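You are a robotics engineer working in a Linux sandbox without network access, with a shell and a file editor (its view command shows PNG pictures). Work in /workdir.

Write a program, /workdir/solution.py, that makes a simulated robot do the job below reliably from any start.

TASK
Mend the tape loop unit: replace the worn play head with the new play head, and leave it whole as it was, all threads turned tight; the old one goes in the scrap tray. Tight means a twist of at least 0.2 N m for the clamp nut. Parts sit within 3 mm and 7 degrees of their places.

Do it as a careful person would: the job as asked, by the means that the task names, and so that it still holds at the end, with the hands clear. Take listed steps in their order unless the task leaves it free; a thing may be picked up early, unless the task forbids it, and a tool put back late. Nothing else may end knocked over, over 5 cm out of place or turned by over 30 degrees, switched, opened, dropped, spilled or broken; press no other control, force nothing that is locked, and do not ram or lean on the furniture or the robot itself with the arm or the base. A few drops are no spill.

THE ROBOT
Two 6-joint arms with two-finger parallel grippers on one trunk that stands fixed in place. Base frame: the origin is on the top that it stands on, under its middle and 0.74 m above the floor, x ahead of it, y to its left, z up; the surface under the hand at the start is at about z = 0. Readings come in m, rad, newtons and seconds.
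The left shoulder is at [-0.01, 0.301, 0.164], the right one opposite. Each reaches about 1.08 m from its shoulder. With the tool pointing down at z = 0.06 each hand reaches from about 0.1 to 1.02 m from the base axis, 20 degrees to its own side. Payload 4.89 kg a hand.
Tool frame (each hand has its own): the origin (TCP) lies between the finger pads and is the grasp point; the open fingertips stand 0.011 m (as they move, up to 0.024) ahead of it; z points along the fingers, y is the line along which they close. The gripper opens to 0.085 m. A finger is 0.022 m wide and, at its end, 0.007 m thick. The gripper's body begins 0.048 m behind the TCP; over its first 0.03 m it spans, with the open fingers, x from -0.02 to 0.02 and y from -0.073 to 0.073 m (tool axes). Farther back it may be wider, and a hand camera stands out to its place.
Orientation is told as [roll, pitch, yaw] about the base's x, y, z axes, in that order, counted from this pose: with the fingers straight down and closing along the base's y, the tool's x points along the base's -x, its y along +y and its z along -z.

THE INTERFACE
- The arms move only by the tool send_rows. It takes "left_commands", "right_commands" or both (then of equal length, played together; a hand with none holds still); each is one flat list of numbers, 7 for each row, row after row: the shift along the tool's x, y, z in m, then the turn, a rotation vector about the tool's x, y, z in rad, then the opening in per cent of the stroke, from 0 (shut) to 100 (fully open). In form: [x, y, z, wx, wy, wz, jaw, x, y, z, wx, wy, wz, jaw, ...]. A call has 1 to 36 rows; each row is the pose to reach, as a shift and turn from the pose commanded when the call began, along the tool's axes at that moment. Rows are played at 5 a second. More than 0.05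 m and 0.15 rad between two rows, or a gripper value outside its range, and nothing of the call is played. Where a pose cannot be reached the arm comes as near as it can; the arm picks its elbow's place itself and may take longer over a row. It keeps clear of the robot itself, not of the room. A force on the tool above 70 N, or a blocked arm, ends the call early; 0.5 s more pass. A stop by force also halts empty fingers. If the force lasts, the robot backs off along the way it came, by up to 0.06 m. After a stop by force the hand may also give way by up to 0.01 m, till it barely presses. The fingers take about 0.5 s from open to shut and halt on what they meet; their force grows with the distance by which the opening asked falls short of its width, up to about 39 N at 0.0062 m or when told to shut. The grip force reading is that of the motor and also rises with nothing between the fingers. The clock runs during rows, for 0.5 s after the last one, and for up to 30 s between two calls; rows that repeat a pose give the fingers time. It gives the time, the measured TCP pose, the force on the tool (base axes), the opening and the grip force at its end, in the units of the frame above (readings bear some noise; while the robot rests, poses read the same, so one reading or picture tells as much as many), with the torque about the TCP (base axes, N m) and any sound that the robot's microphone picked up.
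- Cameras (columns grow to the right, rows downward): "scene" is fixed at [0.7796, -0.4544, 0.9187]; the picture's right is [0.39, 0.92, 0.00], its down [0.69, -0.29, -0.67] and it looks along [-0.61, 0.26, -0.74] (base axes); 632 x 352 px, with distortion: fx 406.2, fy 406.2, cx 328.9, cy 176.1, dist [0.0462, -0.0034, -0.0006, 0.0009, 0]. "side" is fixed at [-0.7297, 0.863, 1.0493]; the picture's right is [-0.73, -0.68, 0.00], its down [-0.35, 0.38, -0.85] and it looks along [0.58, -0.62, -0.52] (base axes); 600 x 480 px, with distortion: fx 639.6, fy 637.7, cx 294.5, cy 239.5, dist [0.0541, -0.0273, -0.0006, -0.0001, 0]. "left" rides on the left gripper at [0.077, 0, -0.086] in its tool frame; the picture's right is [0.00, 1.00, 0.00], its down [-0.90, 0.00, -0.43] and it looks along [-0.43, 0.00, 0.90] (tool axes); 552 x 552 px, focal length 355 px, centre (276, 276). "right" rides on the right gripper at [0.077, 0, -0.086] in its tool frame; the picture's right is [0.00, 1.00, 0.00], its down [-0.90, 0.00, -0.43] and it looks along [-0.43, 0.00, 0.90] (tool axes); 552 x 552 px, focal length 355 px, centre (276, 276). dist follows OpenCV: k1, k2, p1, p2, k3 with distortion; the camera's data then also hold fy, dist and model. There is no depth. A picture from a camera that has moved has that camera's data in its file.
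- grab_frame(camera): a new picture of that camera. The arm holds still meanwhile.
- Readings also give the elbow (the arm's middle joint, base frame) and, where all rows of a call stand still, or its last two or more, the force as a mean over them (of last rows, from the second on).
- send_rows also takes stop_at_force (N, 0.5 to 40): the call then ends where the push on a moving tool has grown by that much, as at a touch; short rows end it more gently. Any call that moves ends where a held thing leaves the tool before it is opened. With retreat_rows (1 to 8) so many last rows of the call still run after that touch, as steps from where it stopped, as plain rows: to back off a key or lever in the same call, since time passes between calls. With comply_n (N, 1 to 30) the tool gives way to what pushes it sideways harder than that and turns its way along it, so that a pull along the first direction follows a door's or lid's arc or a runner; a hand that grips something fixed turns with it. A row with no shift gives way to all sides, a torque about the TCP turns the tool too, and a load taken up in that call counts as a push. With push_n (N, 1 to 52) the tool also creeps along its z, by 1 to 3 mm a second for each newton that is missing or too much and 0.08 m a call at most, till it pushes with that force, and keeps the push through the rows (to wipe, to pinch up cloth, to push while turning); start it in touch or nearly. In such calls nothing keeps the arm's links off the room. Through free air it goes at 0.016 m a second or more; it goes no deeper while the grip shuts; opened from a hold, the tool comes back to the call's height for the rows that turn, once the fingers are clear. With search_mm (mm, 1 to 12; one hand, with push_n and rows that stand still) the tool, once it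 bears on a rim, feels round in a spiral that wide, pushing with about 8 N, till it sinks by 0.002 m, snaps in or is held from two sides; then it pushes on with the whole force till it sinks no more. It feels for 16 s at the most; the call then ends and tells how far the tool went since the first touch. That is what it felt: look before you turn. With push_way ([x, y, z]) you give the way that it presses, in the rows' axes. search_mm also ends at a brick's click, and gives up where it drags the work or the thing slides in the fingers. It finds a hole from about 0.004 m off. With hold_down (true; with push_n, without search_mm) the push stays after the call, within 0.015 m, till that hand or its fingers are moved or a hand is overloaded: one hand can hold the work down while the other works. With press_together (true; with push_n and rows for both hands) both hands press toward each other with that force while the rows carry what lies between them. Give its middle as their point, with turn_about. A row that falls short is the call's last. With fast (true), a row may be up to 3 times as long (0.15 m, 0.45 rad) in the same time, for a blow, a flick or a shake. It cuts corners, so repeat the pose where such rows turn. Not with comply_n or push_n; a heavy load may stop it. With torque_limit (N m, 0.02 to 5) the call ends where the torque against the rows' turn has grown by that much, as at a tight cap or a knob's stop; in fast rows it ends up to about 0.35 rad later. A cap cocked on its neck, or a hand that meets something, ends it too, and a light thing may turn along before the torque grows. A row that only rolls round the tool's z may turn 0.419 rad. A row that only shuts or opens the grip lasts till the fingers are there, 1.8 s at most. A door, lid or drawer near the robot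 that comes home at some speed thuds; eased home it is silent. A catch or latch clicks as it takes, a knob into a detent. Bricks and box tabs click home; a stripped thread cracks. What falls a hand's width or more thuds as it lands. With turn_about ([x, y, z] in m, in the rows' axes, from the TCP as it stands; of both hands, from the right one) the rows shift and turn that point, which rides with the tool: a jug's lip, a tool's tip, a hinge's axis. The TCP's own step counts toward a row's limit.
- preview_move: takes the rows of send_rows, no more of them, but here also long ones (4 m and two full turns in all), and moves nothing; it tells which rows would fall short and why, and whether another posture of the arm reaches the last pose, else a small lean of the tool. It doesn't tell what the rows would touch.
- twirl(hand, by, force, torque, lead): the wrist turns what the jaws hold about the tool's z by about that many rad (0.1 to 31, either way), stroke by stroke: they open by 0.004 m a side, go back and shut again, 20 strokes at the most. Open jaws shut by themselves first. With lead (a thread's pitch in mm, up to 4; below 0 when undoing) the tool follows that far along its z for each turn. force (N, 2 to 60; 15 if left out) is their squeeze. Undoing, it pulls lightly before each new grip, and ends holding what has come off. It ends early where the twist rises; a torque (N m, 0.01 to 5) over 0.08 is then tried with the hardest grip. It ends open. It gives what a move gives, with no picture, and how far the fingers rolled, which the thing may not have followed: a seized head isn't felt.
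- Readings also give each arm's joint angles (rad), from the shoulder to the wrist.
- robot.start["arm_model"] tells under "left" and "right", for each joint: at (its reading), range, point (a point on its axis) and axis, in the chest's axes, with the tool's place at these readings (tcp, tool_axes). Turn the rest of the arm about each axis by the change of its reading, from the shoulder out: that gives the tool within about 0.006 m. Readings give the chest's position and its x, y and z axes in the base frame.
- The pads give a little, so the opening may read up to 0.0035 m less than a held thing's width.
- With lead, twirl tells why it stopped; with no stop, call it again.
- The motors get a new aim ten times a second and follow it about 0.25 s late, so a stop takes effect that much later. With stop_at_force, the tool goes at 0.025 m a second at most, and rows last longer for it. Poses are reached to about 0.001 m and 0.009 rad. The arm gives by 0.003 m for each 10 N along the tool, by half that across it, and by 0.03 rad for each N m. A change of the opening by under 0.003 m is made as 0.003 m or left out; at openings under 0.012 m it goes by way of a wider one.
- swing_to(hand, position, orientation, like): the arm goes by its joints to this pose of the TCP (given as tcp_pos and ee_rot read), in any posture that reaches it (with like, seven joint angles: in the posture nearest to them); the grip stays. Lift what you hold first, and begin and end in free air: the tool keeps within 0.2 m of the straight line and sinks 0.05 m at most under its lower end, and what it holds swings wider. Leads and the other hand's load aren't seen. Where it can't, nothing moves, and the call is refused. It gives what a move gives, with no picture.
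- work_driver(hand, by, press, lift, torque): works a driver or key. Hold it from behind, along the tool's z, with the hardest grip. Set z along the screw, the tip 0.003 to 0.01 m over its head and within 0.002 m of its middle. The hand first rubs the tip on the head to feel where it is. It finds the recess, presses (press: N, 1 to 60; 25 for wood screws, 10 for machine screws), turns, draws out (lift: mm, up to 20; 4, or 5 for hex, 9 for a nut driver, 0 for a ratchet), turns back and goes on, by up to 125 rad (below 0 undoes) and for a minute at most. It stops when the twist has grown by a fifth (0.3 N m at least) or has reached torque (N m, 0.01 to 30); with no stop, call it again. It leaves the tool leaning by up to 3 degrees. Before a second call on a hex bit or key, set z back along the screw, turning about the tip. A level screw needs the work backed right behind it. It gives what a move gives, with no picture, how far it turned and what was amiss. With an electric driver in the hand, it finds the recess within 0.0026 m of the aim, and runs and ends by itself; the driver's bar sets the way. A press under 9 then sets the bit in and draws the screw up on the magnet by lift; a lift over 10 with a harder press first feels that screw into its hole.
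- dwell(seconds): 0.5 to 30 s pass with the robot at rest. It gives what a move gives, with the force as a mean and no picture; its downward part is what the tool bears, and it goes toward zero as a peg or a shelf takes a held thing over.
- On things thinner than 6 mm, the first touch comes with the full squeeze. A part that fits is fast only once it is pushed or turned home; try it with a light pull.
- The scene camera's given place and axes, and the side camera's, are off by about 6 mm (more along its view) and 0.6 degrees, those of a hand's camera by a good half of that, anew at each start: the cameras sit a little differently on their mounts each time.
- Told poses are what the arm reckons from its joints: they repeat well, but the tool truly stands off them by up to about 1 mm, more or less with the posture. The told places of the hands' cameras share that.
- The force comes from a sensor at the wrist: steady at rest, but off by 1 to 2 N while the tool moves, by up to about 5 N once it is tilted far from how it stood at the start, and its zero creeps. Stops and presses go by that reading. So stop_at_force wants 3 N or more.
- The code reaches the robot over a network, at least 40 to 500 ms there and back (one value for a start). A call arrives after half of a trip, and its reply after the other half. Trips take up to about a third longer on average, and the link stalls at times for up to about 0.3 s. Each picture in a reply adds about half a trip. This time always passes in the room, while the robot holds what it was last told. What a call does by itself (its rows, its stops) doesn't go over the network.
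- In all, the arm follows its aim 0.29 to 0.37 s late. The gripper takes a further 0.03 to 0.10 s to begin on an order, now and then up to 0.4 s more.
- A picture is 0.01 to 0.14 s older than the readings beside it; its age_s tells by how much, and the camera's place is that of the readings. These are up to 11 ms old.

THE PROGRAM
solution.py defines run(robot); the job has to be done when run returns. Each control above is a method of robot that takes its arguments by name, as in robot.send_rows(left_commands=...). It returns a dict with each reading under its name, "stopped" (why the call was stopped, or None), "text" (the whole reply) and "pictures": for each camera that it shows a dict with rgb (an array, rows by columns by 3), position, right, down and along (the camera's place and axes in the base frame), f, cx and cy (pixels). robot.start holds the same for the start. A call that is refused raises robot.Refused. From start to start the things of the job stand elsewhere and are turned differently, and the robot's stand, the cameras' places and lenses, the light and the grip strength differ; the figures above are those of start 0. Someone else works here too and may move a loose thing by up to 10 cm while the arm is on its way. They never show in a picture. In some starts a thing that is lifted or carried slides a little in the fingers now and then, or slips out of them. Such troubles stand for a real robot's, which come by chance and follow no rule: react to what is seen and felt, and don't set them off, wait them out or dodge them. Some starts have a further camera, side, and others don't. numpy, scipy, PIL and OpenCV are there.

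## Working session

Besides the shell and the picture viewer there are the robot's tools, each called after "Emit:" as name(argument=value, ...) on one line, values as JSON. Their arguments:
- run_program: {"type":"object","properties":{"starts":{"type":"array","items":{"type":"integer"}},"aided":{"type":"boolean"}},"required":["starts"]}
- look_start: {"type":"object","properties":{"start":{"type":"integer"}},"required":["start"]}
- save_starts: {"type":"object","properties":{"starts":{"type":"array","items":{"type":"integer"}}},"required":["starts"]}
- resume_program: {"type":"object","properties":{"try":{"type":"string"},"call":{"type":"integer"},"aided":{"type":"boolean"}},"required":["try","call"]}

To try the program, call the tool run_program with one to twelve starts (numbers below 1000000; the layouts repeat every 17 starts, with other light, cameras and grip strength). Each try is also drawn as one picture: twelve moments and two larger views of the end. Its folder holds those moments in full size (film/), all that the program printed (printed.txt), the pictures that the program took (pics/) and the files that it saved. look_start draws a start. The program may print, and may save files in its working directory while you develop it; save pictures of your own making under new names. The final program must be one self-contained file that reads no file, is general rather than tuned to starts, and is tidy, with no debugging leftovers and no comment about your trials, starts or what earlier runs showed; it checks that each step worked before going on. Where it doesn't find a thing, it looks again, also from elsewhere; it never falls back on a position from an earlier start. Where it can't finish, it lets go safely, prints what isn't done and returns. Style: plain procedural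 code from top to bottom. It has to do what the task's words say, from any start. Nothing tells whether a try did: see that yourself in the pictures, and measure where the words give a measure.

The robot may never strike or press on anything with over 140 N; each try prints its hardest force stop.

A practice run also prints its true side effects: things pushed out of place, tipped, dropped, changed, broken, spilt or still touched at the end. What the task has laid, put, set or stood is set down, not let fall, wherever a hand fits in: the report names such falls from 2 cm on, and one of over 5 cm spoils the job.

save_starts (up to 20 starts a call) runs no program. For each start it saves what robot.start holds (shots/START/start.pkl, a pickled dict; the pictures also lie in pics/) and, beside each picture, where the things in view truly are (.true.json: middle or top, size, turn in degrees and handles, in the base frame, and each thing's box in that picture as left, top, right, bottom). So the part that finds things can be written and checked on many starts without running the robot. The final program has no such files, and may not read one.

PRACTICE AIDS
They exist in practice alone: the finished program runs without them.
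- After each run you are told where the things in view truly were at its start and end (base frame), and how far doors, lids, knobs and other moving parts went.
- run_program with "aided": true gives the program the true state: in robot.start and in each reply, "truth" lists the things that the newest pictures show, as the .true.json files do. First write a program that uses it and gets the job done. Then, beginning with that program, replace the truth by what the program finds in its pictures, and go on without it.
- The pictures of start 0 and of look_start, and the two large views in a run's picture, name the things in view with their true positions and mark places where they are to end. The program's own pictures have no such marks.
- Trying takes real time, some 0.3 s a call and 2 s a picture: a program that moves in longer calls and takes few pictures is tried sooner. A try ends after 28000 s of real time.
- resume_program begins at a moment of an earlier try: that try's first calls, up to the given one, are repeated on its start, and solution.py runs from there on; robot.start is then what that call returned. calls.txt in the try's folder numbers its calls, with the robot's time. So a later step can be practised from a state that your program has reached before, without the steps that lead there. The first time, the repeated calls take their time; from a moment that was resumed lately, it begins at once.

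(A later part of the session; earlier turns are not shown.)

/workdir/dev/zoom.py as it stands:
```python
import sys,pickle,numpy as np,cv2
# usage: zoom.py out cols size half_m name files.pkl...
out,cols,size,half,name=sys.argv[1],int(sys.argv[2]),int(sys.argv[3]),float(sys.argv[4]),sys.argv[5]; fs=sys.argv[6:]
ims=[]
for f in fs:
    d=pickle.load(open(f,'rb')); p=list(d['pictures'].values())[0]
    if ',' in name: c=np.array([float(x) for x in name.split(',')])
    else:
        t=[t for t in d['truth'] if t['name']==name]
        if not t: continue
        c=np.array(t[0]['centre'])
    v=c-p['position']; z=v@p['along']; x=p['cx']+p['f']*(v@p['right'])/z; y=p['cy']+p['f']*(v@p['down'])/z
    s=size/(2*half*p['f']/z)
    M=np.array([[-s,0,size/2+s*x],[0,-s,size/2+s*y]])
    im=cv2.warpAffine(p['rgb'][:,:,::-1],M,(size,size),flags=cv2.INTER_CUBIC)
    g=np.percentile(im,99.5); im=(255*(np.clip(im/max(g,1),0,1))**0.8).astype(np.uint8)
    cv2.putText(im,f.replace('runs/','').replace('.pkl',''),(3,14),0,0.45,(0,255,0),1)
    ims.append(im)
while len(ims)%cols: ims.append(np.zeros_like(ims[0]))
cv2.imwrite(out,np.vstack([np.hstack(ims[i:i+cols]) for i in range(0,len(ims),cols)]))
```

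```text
r mv [-0.7, -235.6, 599.7] err [-0.7, -0.6, -0.3] [-3, -3, -3] F [0.7, -0.9, -0.3] T [0.16, 0.08, -0.02] w 0.0851 0.0 t 4.7 
l mv [549.8, 350.2, 420.5] err [-0.2, 0.2, 0.5] [-5, -5, 0] F [0.3, 0.2, -0.2] T [-0.02, 0.07, -0.02] w 0.0851 0.1 t 7.3 
l mv [359.4, 330.6, 419.4] err [-0.6, 0.6, -0.6] [-2, 1, 0] F [0.0, 0.2, 0.0] T [-0.03, 0.03, -0.02] w 0.0851 0.1 t 9.5 
l mv [299.3, -0.1, 420.2] err [-0.7, -0.1, 0.2] [5, 2, -5] F [-0.3, 0.1, -0.2] T [-0.01, -0.02, -0.02] w 0.0851 0.0 t 12.4 
l mv [268.9, -220.1, 360.5] err [-1.1, -0.1, 0.5] [5, 2, -5] F [0.1, 0.5, -0.4] T [-0.09, 0.03, -0.01] w 0.0851 0.1 t 14.9 
l mv [209.8, -45.5, 227.6] err [-0.7, 0.6, 0.6] [-3, 2, -1] F [0.2, -0.3, -0.2] T [0.06, 0.03, 0.01] w 0.0851 0.1 t 18.8 
l mv [187.4, -2.2, 227.2] err [-0.2, 0.1, 0.2] [-5, 0, 1] F [0.1, -0.2, -0.2] T [0.03, 0.01, -0.02] w 0.0851 0.0 t 22.5 
l mv [197.2, 46.8, 227.4] err [-0.3, 0.7, 0.4] [5, 1, 2] F [-0.2, -0.9, -0.7] T [0.14, -0.06, -0.02] w 0.0851 0.0 t 26.2 
l mv [220.4, 2.4, 227.9] err [-0.0, 0.0, 0.9] [-2, 6, -3] F [-0.6, -0.1, -0.3] T [0.01, -0.1, 0.0] w 0.0851 0.1 t 29.8 
l mv [203.9, 0.7, 245.6] err [-0.1, 0.7, 0.6] [0, 2, -2] F [0.2, 0.0, 0.0] T [0.0, 0.02, 0.0] w 0.0851 0.1 t 33.5 
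l mv [299.3, 300.8, 330.4] err [-0.7, 0.8, 0.4] [-8, -1, 0] F [-0.2, -0.3, 0.1] T [0.04, -0.03, 0.0] w 0.0851 0.0 t 36.4 
l mv [273.0, 270.2, 134.7] err [-0.7, 0.5, 0.4] [5, 3, 2] F [-0.2, 0.2, 0.0] T [-0.03, 0.01, -0.03] w 0.0851 0.1 t 38.4 
l mv [295.7, 299.6, 99.7] err [0.0, 0.4, 0.3] [-1, 3, -1] F [-0.4, 0.2, 0.4] T [0.0, -0.02, 0.0] w 0.0851 0.1 t 40.7 
    TRUE new play head [0.237, 0.281, 0.027] [0.018, 0.022, 0.03] -38.0 0 [0.012, 0.042]

start 10: the program ran to its end; ended at 40 s after 37 calls; force stops 0; side effects: none; picture: runs/013_start10/film.png
truly, at the start (base frame, m): tape loop unit middle [0.206, 0.087, 0.066], turned -107.0 degrees; new play head middle [0.287, 0.427, 0.009], turned 105.0 degrees; head cover middle [0.194, 0.091, 0.105], turned -107.0 degrees; echo scrap top [0.263, -0.215, 0.004], turned -72.0 degrees; echo leaflet middle [0.506, 0.054, 0.133], turned -92.0 degrees; purple mini plug middle [0.549, 0.607, 0.014], turned -90.0 degrees; spare head pad middle [0.22, 0.403, 0.006], turned -86.0 degrees; purple mini lead middle [0.395, 0.607, 0.011]; red mini plug middle [0.549, 0.639, 0.014], turned -90.0 degrees; red mini lead middle [0.395, 0.639, 0.011]
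truly, at the end (base frame, m): tape loop unit middle [0.206, 0.087, 0.066], turned -107.0 degrees; new play head middle [0.287, 0.427, 0.009], turned 105.0 degrees; head cover middle [0.194, 0.091, 0.105], turned -107.0 degrees; echo scrap top [0.263, -0.215, 0.004], turned -72.0 degrees; spare head pad middle [0.22, 0.403, 0.006], turned -86.0 degrees; purple mini lead middle [0.395, 0.607, 0.011]; purple mini plug middle [0.242, 0.607, 0.014], turned 90.0 degrees; red mini lead middle [0.395, 0.639, 0.011]; red mini plug middle [0.242, 0.639, 0.014], turned 90.0 degrees; left lead board middle [0.395, 0.655, 0.004], turned -90.0 degrees; green mini lead middle [0.395, 0.671, 0.011]; green mini plug middle [0.242, 0.671, 0.014], turned 90.0 degrees; orange mini lead middle [0.395, 0.703, 0.011]; purple mini plug middle [0.549, 0.607, 0.014], turned -90.0 degrees; orange mini plug middle [0.242, 0.703, 0.014], turned 90.0 degrees; echo leaflet middle [0.506, 0.054, 0.133], turned -92.0 degrees
r mv [-0.2, -236.1, 600.1] err [-0.2, -1.1, 0.1] [-3, -1, 3] F [0.0, 0.0, 0.1] T [-0.01, -0.01, -0.01] w 0.0851 0.1 t 4.2 
l mv [549.2, 350.2, 420.3] err [-0.8, 0.2, 0.3] [0, -2, 0] F [-0.4, 0.2, 0.0] T [-0.04, -0.08, -0.01] w 0.0851 0.0 t 6.4 
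l mv [359.6, 330.8, 419.6] err [-0.4, 0.8, -0.4] [-2, -3, 0] F [-0.2, -0.2, -0.1] T [0.03, -0.03, -0.02] w 0.0851 0.1 t 8.5 
l mv [299.6, -0.0, 420.1] err [-0.4, -0.0, 0.1] [2, 0, -3] F [0.1, 0.6, 0.0] T [-0.09, 0.02, -0.01] w 0.0851 0.1 t 11.3 
l mv [269.5, -219.9, 359.8] err [-0.5, 0.1, -0.2] [0, 0, -3] F [-0.6, -0.2, -0.1] T [0.02, -0.08, 0.0] w 0.0851 0.0 t 13.7 
l mv [180.1, 46.9, 226.7] err [-0.3, 0.4, -0.3] [-2, -4, -2] F [0.0, -0.5, 0.3] T [0.07, 0.0, -0.01] w 0.0851 0.0 t 16.8 
l mv [178.3, 96.3, 227.0] err [0.2, 0.5, 0.0] [-5, 1, -3] F [-0.2, -0.3, 0.3] T [0.03, -0.05, -0.01] w 0.0851 0.1 t 20.4 
l mv [207.6, 135.6, 227.6] err [0.0, 0.0, 0.6] [-2, -4, -1] F [-0.2, -0.3, -0.2] T [0.04, -0.04, -0.01] w 0.0851 0.2 t 24.0 
l mv [210.0, 86.7, 227.2] err [0.1, 0.5, 0.2] [2, -4, 2] F [0.2, 0.0, 0.3] T [-0.01, 0.06, 0.02] w 0.0851 0.0 t 27.6 
l mv [193.3, 91.3, 245.2] err [-0.7, 0.3, 0.2] [-2, -2, -1] F [0.0, -0.2, 0.0] T [0.02, -0.01, -0.01] w 0.0851 0.0 t 31.1 
l mv [299.7, 300.8, 330.2] err [-0.3, 0.8, 0.2] [-3, 0, 4] F [-0.3, -0.2, 0.2] T [0.01, -0.05, 0.0] w 0.0851 0.1 t 35.1 
l mv [324.8, 428.9, 115.9] err [-0.6, 0.7, -0.4] [-2, 3, 1] F [-1.2, 0.2, 0.2] T [-0.02, -0.18, -0.02] w 0.0851 0.1 t 37.2 
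l mv [336.4, 463.3, 81.4] err [-0.2, 0.1, 0.0] [-3, 2, -1] F [-1.3, 0.1, -0.5] T [-0.02, -0.13, 0.04] w 0.0851 0.1 t 39.4 
    TRUE new play head [0.287, 0.427, 0.009] [0.018, 0.022, 0.03] 105.0 90 [0.0, 0.018]

start 12: the program ran to its end; ended at 44 s after 37 calls; force stops 0; side effects: none; picture: runs/013_start12/film.png
truly, at the start (base frame, m): tape loop unit middle [0.225, 0.099, 0.066], turned -94.0 degrees; new play head middle [0.216, 0.437, 0.027], turned 150.0 degrees; head cover middle [0.213, 0.1, 0.105], turned -94.0 degrees; echo scrap top [0.227, -0.185, 0.004], turned -89.0 degrees; echo leaflet middle [0.517, 0.029, 0.133], turned -98.0 degrees; purple mini plug middle [0.549, 0.607, 0.014], turned -90.0 degrees; purple mini lead middle [0.395, 0.607, 0.011]
truly, at the end (base frame, m): tape loop unit middle [0.225, 0.099, 0.066], turned -94.0 degrees; new play head middle [0.216, 0.437, 0.027], turned 150.0 degrees; head cover middle [0.213, 0.1, 0.105], turned -94.0 degrees; echo scrap top [0.227, -0.185, 0.004], turned -89.0 degrees; spare head pad middle [0.231, 0.417, 0.006], turned -69.0 degrees; purple mini plug middle [0.242, 0.607, 0.014], turned 90.0 degrees; red mini plug middle [0.242, 0.639, 0.014], turned 90.0 degrees; purple mini lead middle [0.395, 0.607, 0.011]; green mini plug middle [0.242, 0.671, 0.014], turned 90.0 degrees; red mini lead middle [0.395, 0.639, 0.011]; left lead board middle [0.395, 0.655, 0.004], turned -90.0 degrees; orange mini plug middle [0.242, 0.703, 0.014], turned 90.0 degrees; green mini lead middle [0.395, 0.671, 0.011]; orange mini lead middle [0.395, 0.703, 0.011]; purple mini plug middle [0.549, 0.607, 0.014], turned -90.0 degrees; red mini plug middle [0.549, 0.639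, 0.014], turned -90.0 degrees
r mv [-0.1, -235.7, 600.4] err [-0.1, -0.7, 0.4] [3, 1, -2] F [-0.2, 0.4, 0.1] T [-0.02, -0.02, -0.01] w 0.0853 0.0 t 4.6 
l mv [549.7, 349.6, 419.9] err [-0.3, -0.4, -0.1] [7, 2, -2] F [0.0, 0.0, -0.2] T [-0.05, 0.01, 0.01] w 0.0853 0.0 t 6.6 
l mv [359.8, 330.6, 419.6] err [-0.2, 0.6, -0.4] [2, -3, 0] F [0.2, 0.6, -0.4] T [-0.09, 0.01, 0.03] w 0.0853 0.1 t 9.2 
l mv [299.3, 0.3, 420.0] err [-0.7, 0.3, 0.0] [0, 0, -4] F [-0.4, 0.3, 0.1] T [-0.06, -0.06, 0.03] w 0.0853 0.0 t 12.3 
l mv [269.0, -219.8, 360.2] err [-1.0, 0.2, 0.2] [-2, 0, -4] F [0.0, 0.4, 0.0] T [-0.08, 0.0, 0.02] w 0.0853 0.1 t 15.0 
l mv [209.7, 54.4, 227.1] err [-0.0, 0.9, 0.1] [-3, 2, -2] F [-0.1, 0.2, 0.4] T [-0.03, -0.05, 0.01] w 0.0853 0.1 t 18.8 
l mv [196.0, 101.2, 227.3] err [-0.5, 0.0, 0.3] [-5, 1, 2] F [-0.1, -0.1, 0.2] T [0.02, -0.03, -0.01] w 0.0853 0.0 t 22.7 
l mv [216.1, 146.6, 227.0] err [-0.1, 0.1, 0.0] [1, 0, 2] F [-0.3, -0.1, 0.3] T [-0.01, -0.05, 0.0] w 0.0853 0.0 t 26.7 
l mv [228.9, 99.0, 227.3] err [-0.6, 0.1, 0.3] [2, -1, 0] F [-0.7, 0.0, -0.1] T [-0.01, -0.09, 0.03] w 0.0853 0.1 t 30.6 
l mv [213.1, 100.4, 245.1] err [0.1, 0.4, 0.1] [2, 0, 2] F [-0.1, -0.1, -0.3] T [-0.02, -0.02, 0.0] w 0.0853 0.0 t 34.5 
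l mv [300.2, 299.9, 330.0] err [0.2, -0.1, 0.0] [0, 3, -2] F [0.0, -0.2, 0.2] T [0.03, -0.01, 0.02] w 0.0853 0.1 t 38.7 
l mv [253.2, 440.9, 134.7] err [-1.0, -0.3, 0.4] [-3, 4, 1] F [0.6, -0.1, -0.3] T [-0.02, 0.07, -0.01] w 0.0853 0.1 t 41.0 
l mv [262.2, 477.6, 99.8] err [-0.4, 0.6, 0.4] [0, 4, -1] F [1.0, 0.6, -0.6] T [-0.14, 0.12, -0.04] w 0.0853 0.0 t 43.5 
    TRUE new play head [0.216, 0.437, 0.027] [0.018, 0.022, 0.03] 150.0 0 [0.012, 0.042]

start 13: the program ran to its end; ended at 44 s after 37 calls; force stops 0; side effects: none; picture: runs/013_start13/film.png
truly, at the start (base frame, m): tape loop unit middle [0.161, 0.075, 0.066], turned -85.0 degrees; new play head middle [0.2, 0.312, 0.027], turned -49.0 degrees; head cover middle [0.149, 0.074, 0.105], turned -85.0 degrees; echo scrap top [0.235, -0.214, 0.004], turned -69.0 degrees; purple mini plug middle [0.549, 0.557, 0.014], turned -90.0 degrees; red mini plug middle [0.549, 0.589, 0.014], turned -90.0 degrees; green mini plug middle [0.549, 0.621, 0.014], turned -90.0 degrees; orange mini plug middle [0.549, 0.653, 0.014], turned -90.0 degrees; echo leaflet middle [0.464, 0.12, 0.133], turned -99.0 degrees; purple mini lead middle [0.395, 0.557, 0.011]; red mini lead middle [0.395, 0.589, 0.011]; left lead board middle [0.395, 0.605, 0.004], turned -90.0 degrees; green mini lead middle [0.395, 0.621, 0.011]; orange mini lead middle [0.395, 0.653, 0.011]
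truly, at the end (base frame, m): tape loop unit middle [0.161, 0.075, 0.066], turned -85.0 degrees; new play head middle [0.2, 0.312, 0.027], turned -49.0 degrees; head cover middle [0.149, 0.074, 0.105], turned -85.0 degrees; echo scrap top [0.235, -0.214, 0.004], turned -69.0 degrees; spare head pad middle [0.23, 0.34, 0.006], turned -90.0 degrees; purple mini plug middle [0.242, 0.557, 0.014], turned 90.0 degrees; red mini plug middle [0.242, 0.589, 0.014], turned 90.0 degrees; purple mini lead middle [0.395, 0.557, 0.011]; echo leaflet middle [0.464, 0.12, 0.133], turned -99.0 degrees; green mini plug middle [0.242, 0.621, 0.014], turned 90.0 degrees; red mini lead middle [0.395, 0.589, 0.011]; left lead board middle [0.395, 0.605, 0.004], turned -90.0 degrees; green mini lead middle [0.395, 0.621, 0.011]; orange mini plug middle [0.242, 0.653, 0.014], turned 90.0 degrees; orange mini lead middle [0.395, 0.653, 0.011]; purple mini plug middle [0.549, 0.557, 0.014], turned -90.0 degrees
r mv [0.8, -234.7, 599.8] err [0.8, 0.3, -0.2] [4, 0, 1] F [0.4, 0.0, 0.3] T [0.0, 0.06, -0.01] w 0.0853 0.0 t 5.2 ['head pan, tilt: [-0.155, 1.19]']
l mv [549.8, 349.6, 421.0] err [-0.2, -0.4, 1.0] [5, -3, -1] F [0.0, 0.6, 0.4] T [-0.1, 0.03, 0.04] w 0.0853 0.0 t 7.5 ['head pan, tilt: [-0.155, 1.19]']
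l mv [359.3, 330.2, 420.0] err [-0.7, 0.2, 0.0] [2, -1, -2] F [0.6, -0.4, 0.5] T [0.03, 0.1, 0.0] w 0.0853 0.1 t 10.0 ['head pan, tilt: [-0.155, 1.19]']
l mv [299.6, -0.0, 419.9] err [-0.4, -0.0, -0.1] [5, -2, -1] F [0.9, -0.1, 0.9] T [-0.02, 0.14, -0.01] w 0.0853 0.0 t 13.0 ['head pan, tilt: [-0.155, 1.19]']
l mv [269.6, -219.5, 360.2] err [-0.4, 0.5, 0.2] [0, -2, 2] F [0.1, -0.6, 0.8] T [0.09, 0.0, -0.01] w 0.0853 0.1 t 16.5 ['head pan, tilt: [-0.155, 1.19]']
l mv [153.0, 29.1, 227.1] err [-0.0, 1.5, 0.1] [-1, 2, -2] F [0.4, -1.3, -0.5] T [0.18, 0.07, 0.02] w 0.0853 0.0 t 20.4 ['head pan, tilt: [-0.155, 1.19]']
l mv [132.4, 73.6, 227.5] err [-0.1, 1.0, 0.5] [0, -2, -3] F [1.1, -0.6, 0.1] T [0.09, 0.16, 0.02] w 0.0853 0.0 t 25.0 ['head pan, tilt: [-0.155, 1.19]']
l mv [144.6, 121.4, 226.9] err [-0.3, 1.0, -0.1] [-1, 5, 2] F [-0.9, -0.9, 1.0] T [0.12, -0.13, 0.01] w 0.0853 0.1 t 28.8 ['head pan, tilt: [-0.155, 1.19]']
l mv [165.8, 75.8, 227.6] err [0.3, 0.3, 0.6] [0, -5, 0] F [-0.9, -0.7, 0.7] T [0.07, -0.1, -0.02] w 0.0853 0.0 t 32.6 ['head pan, tilt: [-0.155, 1.19]']
l mv [149.1, 74.0, 245.7] err [0.1, 0.0, 0.7] [2, 0, 1] F [-0.3, -1.1, 0.7] T [0.15, -0.01, 0.0] w 0.0853 0.0 t 36.4 ['head pan, tilt: [-0.155, 1.19]']
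l mv [300.2, 300.9, 330.6] err [0.2, 0.9, 0.6] [-1, -2, 3] F [-1.1, -0.8, 0.8] T [0.07, -0.13, 0.01] w 0.0853 0.0 t 39.6 ['head pan, tilt: [-0.155, 1.19]']
l mv [236.5, 301.2, 134.2] err [-0.2, 0.5, -0.1] [5, 5, -4] F [1.7, -0.1, 0.5] T [0.01, 0.18, 0.05] w 0.0853 0.1 t 41.7 ['head pan, tilt: [-0.155, 1.19]']
l mv [258.6, 331.0, 100.0] err [-0.1, 0.8, 0.6] [0, 3, 5] F [2.6, 0.5, -2.0] T [-0.13, 0.46, -0.01] w 0.0853 0.1 t 44.1 ['head pan, tilt: [-0.155, 1.19]']
    TRUE new play head [0.2, 0.312, 0.027] [0.018, 0.022, 0.03] -49.0 0 [0.012, 0.042]

start 14: the program ran to its end; ended at 42 s after 37 calls; force stops 0; side effects: none; picture: runs/013_start14/film.png
truly, at the start (base frame, m): tape loop unit middle [0.184, 0.076, 0.066], turned -103.0 degrees; new play head middle [0.244, 0.344, 0.015], turned -164.0 degrees; head cover middle [0.172, 0.079, 0.105], turned -103.0 degrees; echo scrap top [0.236, -0.191, 0.004], turned -123.0 degrees; echo leaflet middle [0.495, 0.074, 0.133], turned -96.0 degrees; purple mini plug middle [0.549, 0.607, 0.014], turned -90.0 degrees; red mini plug middle [0.549, 0.639, 0.014], turned -90.0 degrees; green mini plug middle [0.549, 0.671, 0.014], turned -90.0 degrees; orange mini plug middle [0.549, 0.703, 0.014], turned -90.0 degrees; purple mini lead middle [0.395, 0.607, 0.011]; red mini lead middle [0.395, 0.639, 0.011]; left lead board middle [0.395, 0.655, 0.004], turned -90.0 degrees; green mini lead middle [0.395, 0.671, 0.011]
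truly, at the end (base frame, m): tape loop unit middle [0.184, 0.076, 0.066], turned -103.0 degrees; new play head middle [0.244, 0.344, 0.015], turned -164.0 degrees; head cover middle [0.172, 0.079, 0.105], turned -103.0 degrees; echo scrap top [0.236, -0.191, 0.004], turned -123.0 degrees; spare head pad middle [0.238, 0.391, 0.006], turned -93.0 degrees; purple mini plug middle [0.242, 0.607, 0.014], turned 90.0 degrees; purple mini lead middle [0.395, 0.607, 0.011]; red mini plug middle [0.242, 0.639, 0.014], turned 90.0 degrees; red mini lead middle [0.395, 0.639, 0.011]; left lead board middle [0.395, 0.655, 0.004], turned -90.0 degrees; green mini plug middle [0.242, 0.671, 0.014], turned 90.0 degrees; green mini lead middle [0.395, 0.671, 0.011]; echo leaflet middle [0.495, 0.074, 0.133], turned -96.0 degrees; orange mini plug middle [0.242, 0.703, 0.014], turned 90.0 degrees; orange mini lead middle [0.395, 0.703, 0.011]
r mv [-0.8, -235.9, 599.2] err [-0.8, -0.9, -0.8] [-3, -3, -3] F [0.1, -0.2, -0.6] T [0.04, 0.05, 0.0] w 0.0851 0.1 t 4.8 ['head pan, tilt: [0.215, 1.197]']
l mv [550.2, 350.5, 420.4] err [0.2, 0.5, 0.4] [4, -3, -1] F [0.6, -0.1, -0.3] T [0.01, 0.11, -0.01] w 0.0851 0.0 t 6.8 ['head pan, tilt: [0.215, 1.197]']
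l mv [359.8, 330.0, 419.9] err [-0.2, 0.0, -0.1] [0, -1, 0] F [0.1, 0.0, -0.1] T [0.01, 0.04, -0.01] w 0.0851 0.0 t 9.2 ['head pan, tilt: [0.215, 1.197]']
l mv [300.5, -0.2, 419.4] err [0.5, -0.2, -0.6] [3, 2, 2] F [0.6, -0.3, 0.0] T [0.03, 0.08, 0.0] w 0.0851 0.0 t 12.3 ['head pan, tilt: [0.215, 1.197]']
l mv [270.2, -220.6, 359.6] err [0.2, -0.6, -0.4] [0, 0, 0] F [0.6, -0.4, 0.0] T [0.07, 0.1, -0.01] w 0.0851 0.0 t 15.1 ['head pan, tilt: [0.215, 1.197]']
l mv [161.7, 33.1, 227.0] err [0.2, -0.5, 0.0] [-6, 4, 2] F [-0.2, -0.4, 0.3] T [0.07, -0.05, 0.02] w 0.0851 0.0 t 18.4 ['head pan, tilt: [0.215, 1.197]']
l mv [156.0, 82.6, 227.0] err [0.2, -0.1, 0.0] [-5, 2, -2] F [0.3, -0.3, -0.3] T [0.04, 0.04, -0.02] w 0.0851 0.0 t 22.2 ['head pan, tilt: [0.215, 1.197]']
l mv [183.0, 123.9, 227.5] err [0.5, -0.5, 0.5] [0, 0, 0] F [0.1, 0.0, -0.1] T [-0.01, 0.0, 0.0] w 0.0851 0.0 t 25.9 ['head pan, tilt: [0.215, 1.197]']
l mv [188.6, 74.9, 226.9] err [0.4, -0.4, -0.1] [0, 1, 0] F [0.1, 0.4, -0.1] T [-0.05, 0.03, 0.0] w 0.0851 0.1 t 29.7 ['head pan, tilt: [0.215, 1.197]']
l mv [172.6, 78.9, 245.0] err [0.6, -0.1, 0.0] [0, 0, 0] F [0.2, -0.3, -0.2] T [0.05, 0.02, 0.0] w 0.0851 0.2 t 33.4 ['head pan, tilt: [0.215, 1.197]']
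l mv [299.8, 299.6, 329.9] err [-0.2, -0.4, -0.1] [-1, 4, 4] F [0.1, 0.3, -0.1] T [-0.05, 0.0, 0.0] w 0.0851 0.0 t 37.2 ['head pan, tilt: [0.215, 1.197]']
l mv [280.1, 332.5, 121.9] err [-0.6, -0.2, -0.4] [0, 4, -1] F [0.8, -0.2, -0.6] T [0.04, 0.12, -0.01] w 0.0851 0.0 t 39.2 ['head pan, tilt: [0.215, 1.197]']
l mv [302.7, 362.4, 87.5] err [0.0, 0.2, 0.1] [3, -1, 5] F [1.5, -0.5, 0.2] T [0.05, 0.09, -0.1] w 0.0851 0.1 t 41.6 ['head pan, tilt: [0.215, 1.197]']
    TRUE new play head [0.244, 0.344, 0.015] [0.018, 0.022, 0.03] -164.0 0 [0.0, 0.03]

start 15: the program ran to its end; ended at 37 s after 37 calls; force stops 0; side effects: none; picture: runs/013_start15/film.png
truly, at the start (base frame, m): tape loop unit middle [0.225, 0.116, 0.066], turned -79.0 degrees; new play head middle [0.261, 0.415, 0.009], turned 97.0 degrees; head cover middle [0.213, 0.113, 0.105], turned -79.0 degrees; echo scrap top [0.264, -0.169, 0.004], turned -92.0 degrees; echo leaflet middle [0.506, 0.101, 0.133], turned -90.0 degrees; purple mini lead middle [0.395, 0.607, 0.011]; purple mini plug middle [0.549, 0.607, 0.014], turned -90.0 degrees; red mini lead middle [0.395, 0.639, 0.011]; red mini plug middle [0.549, 0.639, 0.014], turned -90.0 degrees; left lead board middle [0.395, 0.655, 0.004], turned -90.0 degrees; green mini lead middle [0.395, 0.671, 0.011]; green mini plug middle [0.549, 0.671, 0.014], turned -90.0 degrees; orange mini lead middle [0.395, 0.703, 0.011]; orange mini plug middle [0.549, 0.703, 0.014], turned -90.0 degrees; purple mini plug middle [0.242, 0.607, 0.014], turned 90.0 degrees; red mini plug middle [0.242, 0.639, 0.014], turned 90.0 degrees
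truly, at the end (base frame, m): tape loop unit middle [0.225, 0.116, 0.066], turned -79.0 degrees; new play head middle [0.261, 0.415, 0.009], turned 97.0 degrees; head cover middle [0.213, 0.113, 0.105], turned -79.0 degrees; echo scrap top [0.264, -0.169, 0.004], turned -92.0 degrees; spare head pad middle [0.208, 0.389, 0.006], turned -76.0 degrees; purple mini lead middle [0.395, 0.607, 0.011]; red mini lead middle [0.395, 0.639, 0.011]; left lead board middle [0.395, 0.655, 0.004], turned -90.0 degrees; green mini lead middle [0.395, 0.671, 0.011]; orange mini lead middle [0.395, 0.703, 0.011]; purple mini plug middle [0.549, 0.607, 0.014], turned -90.0 degrees; red mini plug middle [0.549, 0.639, 0.014], turned -90.0 degrees; green mini plug middle [0.549, 0.671, 0.014], turned -90.0 degrees; orange mini plug middle [0.549, 0.703, 0.014], turned -90.0 degrees; echo leaflet middle [0.506, 0.101, 0.133], turned -90.0 degrees
r mv [0.0, -236.0, 599.8] err [0.0, -1.0, -0.2] [-5, -4, -1] F [0.7, 0.6, 0.4] T [-0.08, 0.1, -0.02] w 0.085 0.1 t 4.2 
l mv [549.5, 349.8, 420.2] err [-0.5, -0.2, 0.2] [4, 0, -3] F [-1.1, -0.3, -0.1] T [0.05, -0.13, 0.0] w 0.085 0.0 t 6.4 
l mv [359.4, 329.9, 419.9] err [-0.6, -0.1, -0.1] [-3, 1, -1] F [-0.5, -0.7, 0.1] T [0.12, -0.06, -0.03] w 0.085 0.0 t 8.3 
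l mv [299.1, 0.0, 419.9] err [-0.9, 0.0, -0.1] [2, 0, 0] F [-0.4, -0.7, -0.2] T [0.1, -0.05, -0.02] w 0.085 0.0 t 10.8 
l mv [269.5, -219.9, 359.7] err [-0.5, 0.1, -0.3] [0, 2, 0] F [-0.6, -0.7, 0.0] T [0.1, -0.08, -0.02] w 0.085 0.1 t 12.9 
l mv [221.8, 67.6, 227.0] err [-0.1, 0.3, 0.0] [-5, -3, 3] F [0.0, -0.2, -0.7] T [0.02, -0.02, -0.02] w 0.085 0.2 t 16.4 
l mv [197.0, 110.2, 227.1] err [0.3, 0.4, 0.1] [-2, -1, 0] F [0.2, -0.4, 0.2] T [0.06, 0.0, 0.0] w 0.085 0.0 t 19.7 
l mv [204.1, 159.3, 226.7] err [0.0, 0.6, -0.3] [-3, 5, -3] F [-0.6, -0.7, -0.2] T [0.1, -0.12, -0.03] w 0.085 0.0 t 23.0 
l mv [229.0, 115.7, 226.8] err [-0.3, -0.5, -0.2] [3, -4, -1] F [0.4, 0.3, -0.8] T [-0.05, 0.05, -0.02] w 0.085 0.1 t 26.3 
l mv [212.8, 112.7, 245.5] err [-0.2, -0.3, 0.5] [3, -3, 0] F [0.1, 0.1, -1.1] T [0.0, -0.01, -0.03] w 0.085 0.0 t 29.6 
l mv [299.5, 300.3, 329.9] err [-0.5, 0.3, -0.1] [-2, 2, -2] F [-0.5, 0.0, -0.9] T [0.01, -0.09, -0.01] w 0.085 0.1 t 32.7 
l mv [299.1, 414.4, 116.2] err [-0.3, 0.4, -0.1] [-1, 1, -3] F [-1.8, -0.4, 1.6] T [0.09, -0.33, -0.01] w 0.085 0.1 t 34.6 
l mv [312.2, 448.6, 81.5] err [-0.3, 0.2, 0.1] [-4, 3, 3] F [-1.9, -0.7, 2.3] T [0.22, -0.36, 0.08] w 0.085 0.2 t 36.5 
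    TRUE new play head [0.261, 0.415, 0.009] [0.018, 0.022, 0.03] 97.0 90 [0.0, 0.018]
```

```bash
cd /workdir; grep REACH runs/013_start0/printed.txt | sed 's/np.float64//g; s/[()]//g'; python dev/zoom.py tmp/m.png 6 300 0.06 "new play head" runs/013_start{0,1,7,10,15,4,5,6,9,12,13,14}/hd0.pkl runs/013_start{0,1,7,10,15,12}/hd1.pkl
```

```text
REACH lean 0 az -0.9 dyaw 0 [0.24, 0.19, 0.19, 0.18, 0.13]
REACH lean 0 az -0.9 dyaw -1.57 [0.24, 0.18, 0.19, 0.17, 0.13]
REACH lean 0 az -0.9 dyaw 1.57 [0.24, 0.19, 0.19, 0.17, 0.13]
REACH lean 0 az -0.3 dyaw 0 [0.24, 0.19, 0.19, 0.18, 0.15]
REACH lean 0 az -0.3 dyaw -1.57 [0.24, 0.18, 0.19, 0.17, 0.15]
REACH lean 0 az -0.3 dyaw 1.57 [0.24, 0.19, 0.19, 0.17, 0.15]
REACH lean 0.35 az -0.9 dyaw 0 [0.14, 0.14, 0.15, 0.14, None]
REACH lean 0.35 az -0.9 dyaw -0.9 [0.18, 0.14, 0.15, 0.13, None]
REACH lean 0.35 az -0.9 dyaw 0.9 [0.2, 0.19, 0.15, 0.15, None]
REACH lean 0.35 az -0.3 dyaw 0 [0.14, 0.14, 0.15, 0.14, None]
REACH lean 0.35 az -0.3 dyaw -0.9 [0.18, 0.14, 0.15, 0.13, None]
REACH lean 0.35 az -0.3 dyaw 0.9 [0.19, 0.19, 0.15, 0.15, 0.11]
REACH lean 0.7 az -0.9 dyaw 0 [None, 0.11, 0.12, 0.11, None]
REACH lean 0.7 az -0.9 dyaw -0.9 [0.14, 0.14, 0.12, 0.12, None]
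REACH lean 0.7 az -0.9 dyaw 0.9 [0.16, 0.15, 0.15, 0.15, None]
REACH lean 0.7 az -0.3 dyaw 0 [0.1, 0.11, 0.12, 0.11, None]
REACH lean 0.7 az -0.3 dyaw -0.9 [0.13, 0.13, 0.12, 0.12, None]
REACH lean 0.7 az -0.3 dyaw 0.9 [0.16, 0.15, 0.15, 0.14, None]
REACH lean -0.35 az -0.9 dyaw 0 [0.34, 0.31, 0.25, 0.21, 0.21]
REACH lean -0.35 az -0.9 dyaw -0.9 [0.29, 0.25, 0.25, 0.23, 0.18]
REACH lean -0.35 az -0.9 dyaw 0.9 [0.3, 0.27, 0.22, 0.16, 0.16]
REACH lean -0.35 az -0.3 dyaw 0 [0.34, 0.31, 0.25, 0.24, 0.24]
REACH lean -0.35 az -0.3 dyaw -0.9 [0.29, 0.25, 0.25, 0.24, 0.23]
REACH lean -0.35 az -0.3 dyaw 0.9 [0.3, 0.27, 0.22, 0.16, 0.16]
```

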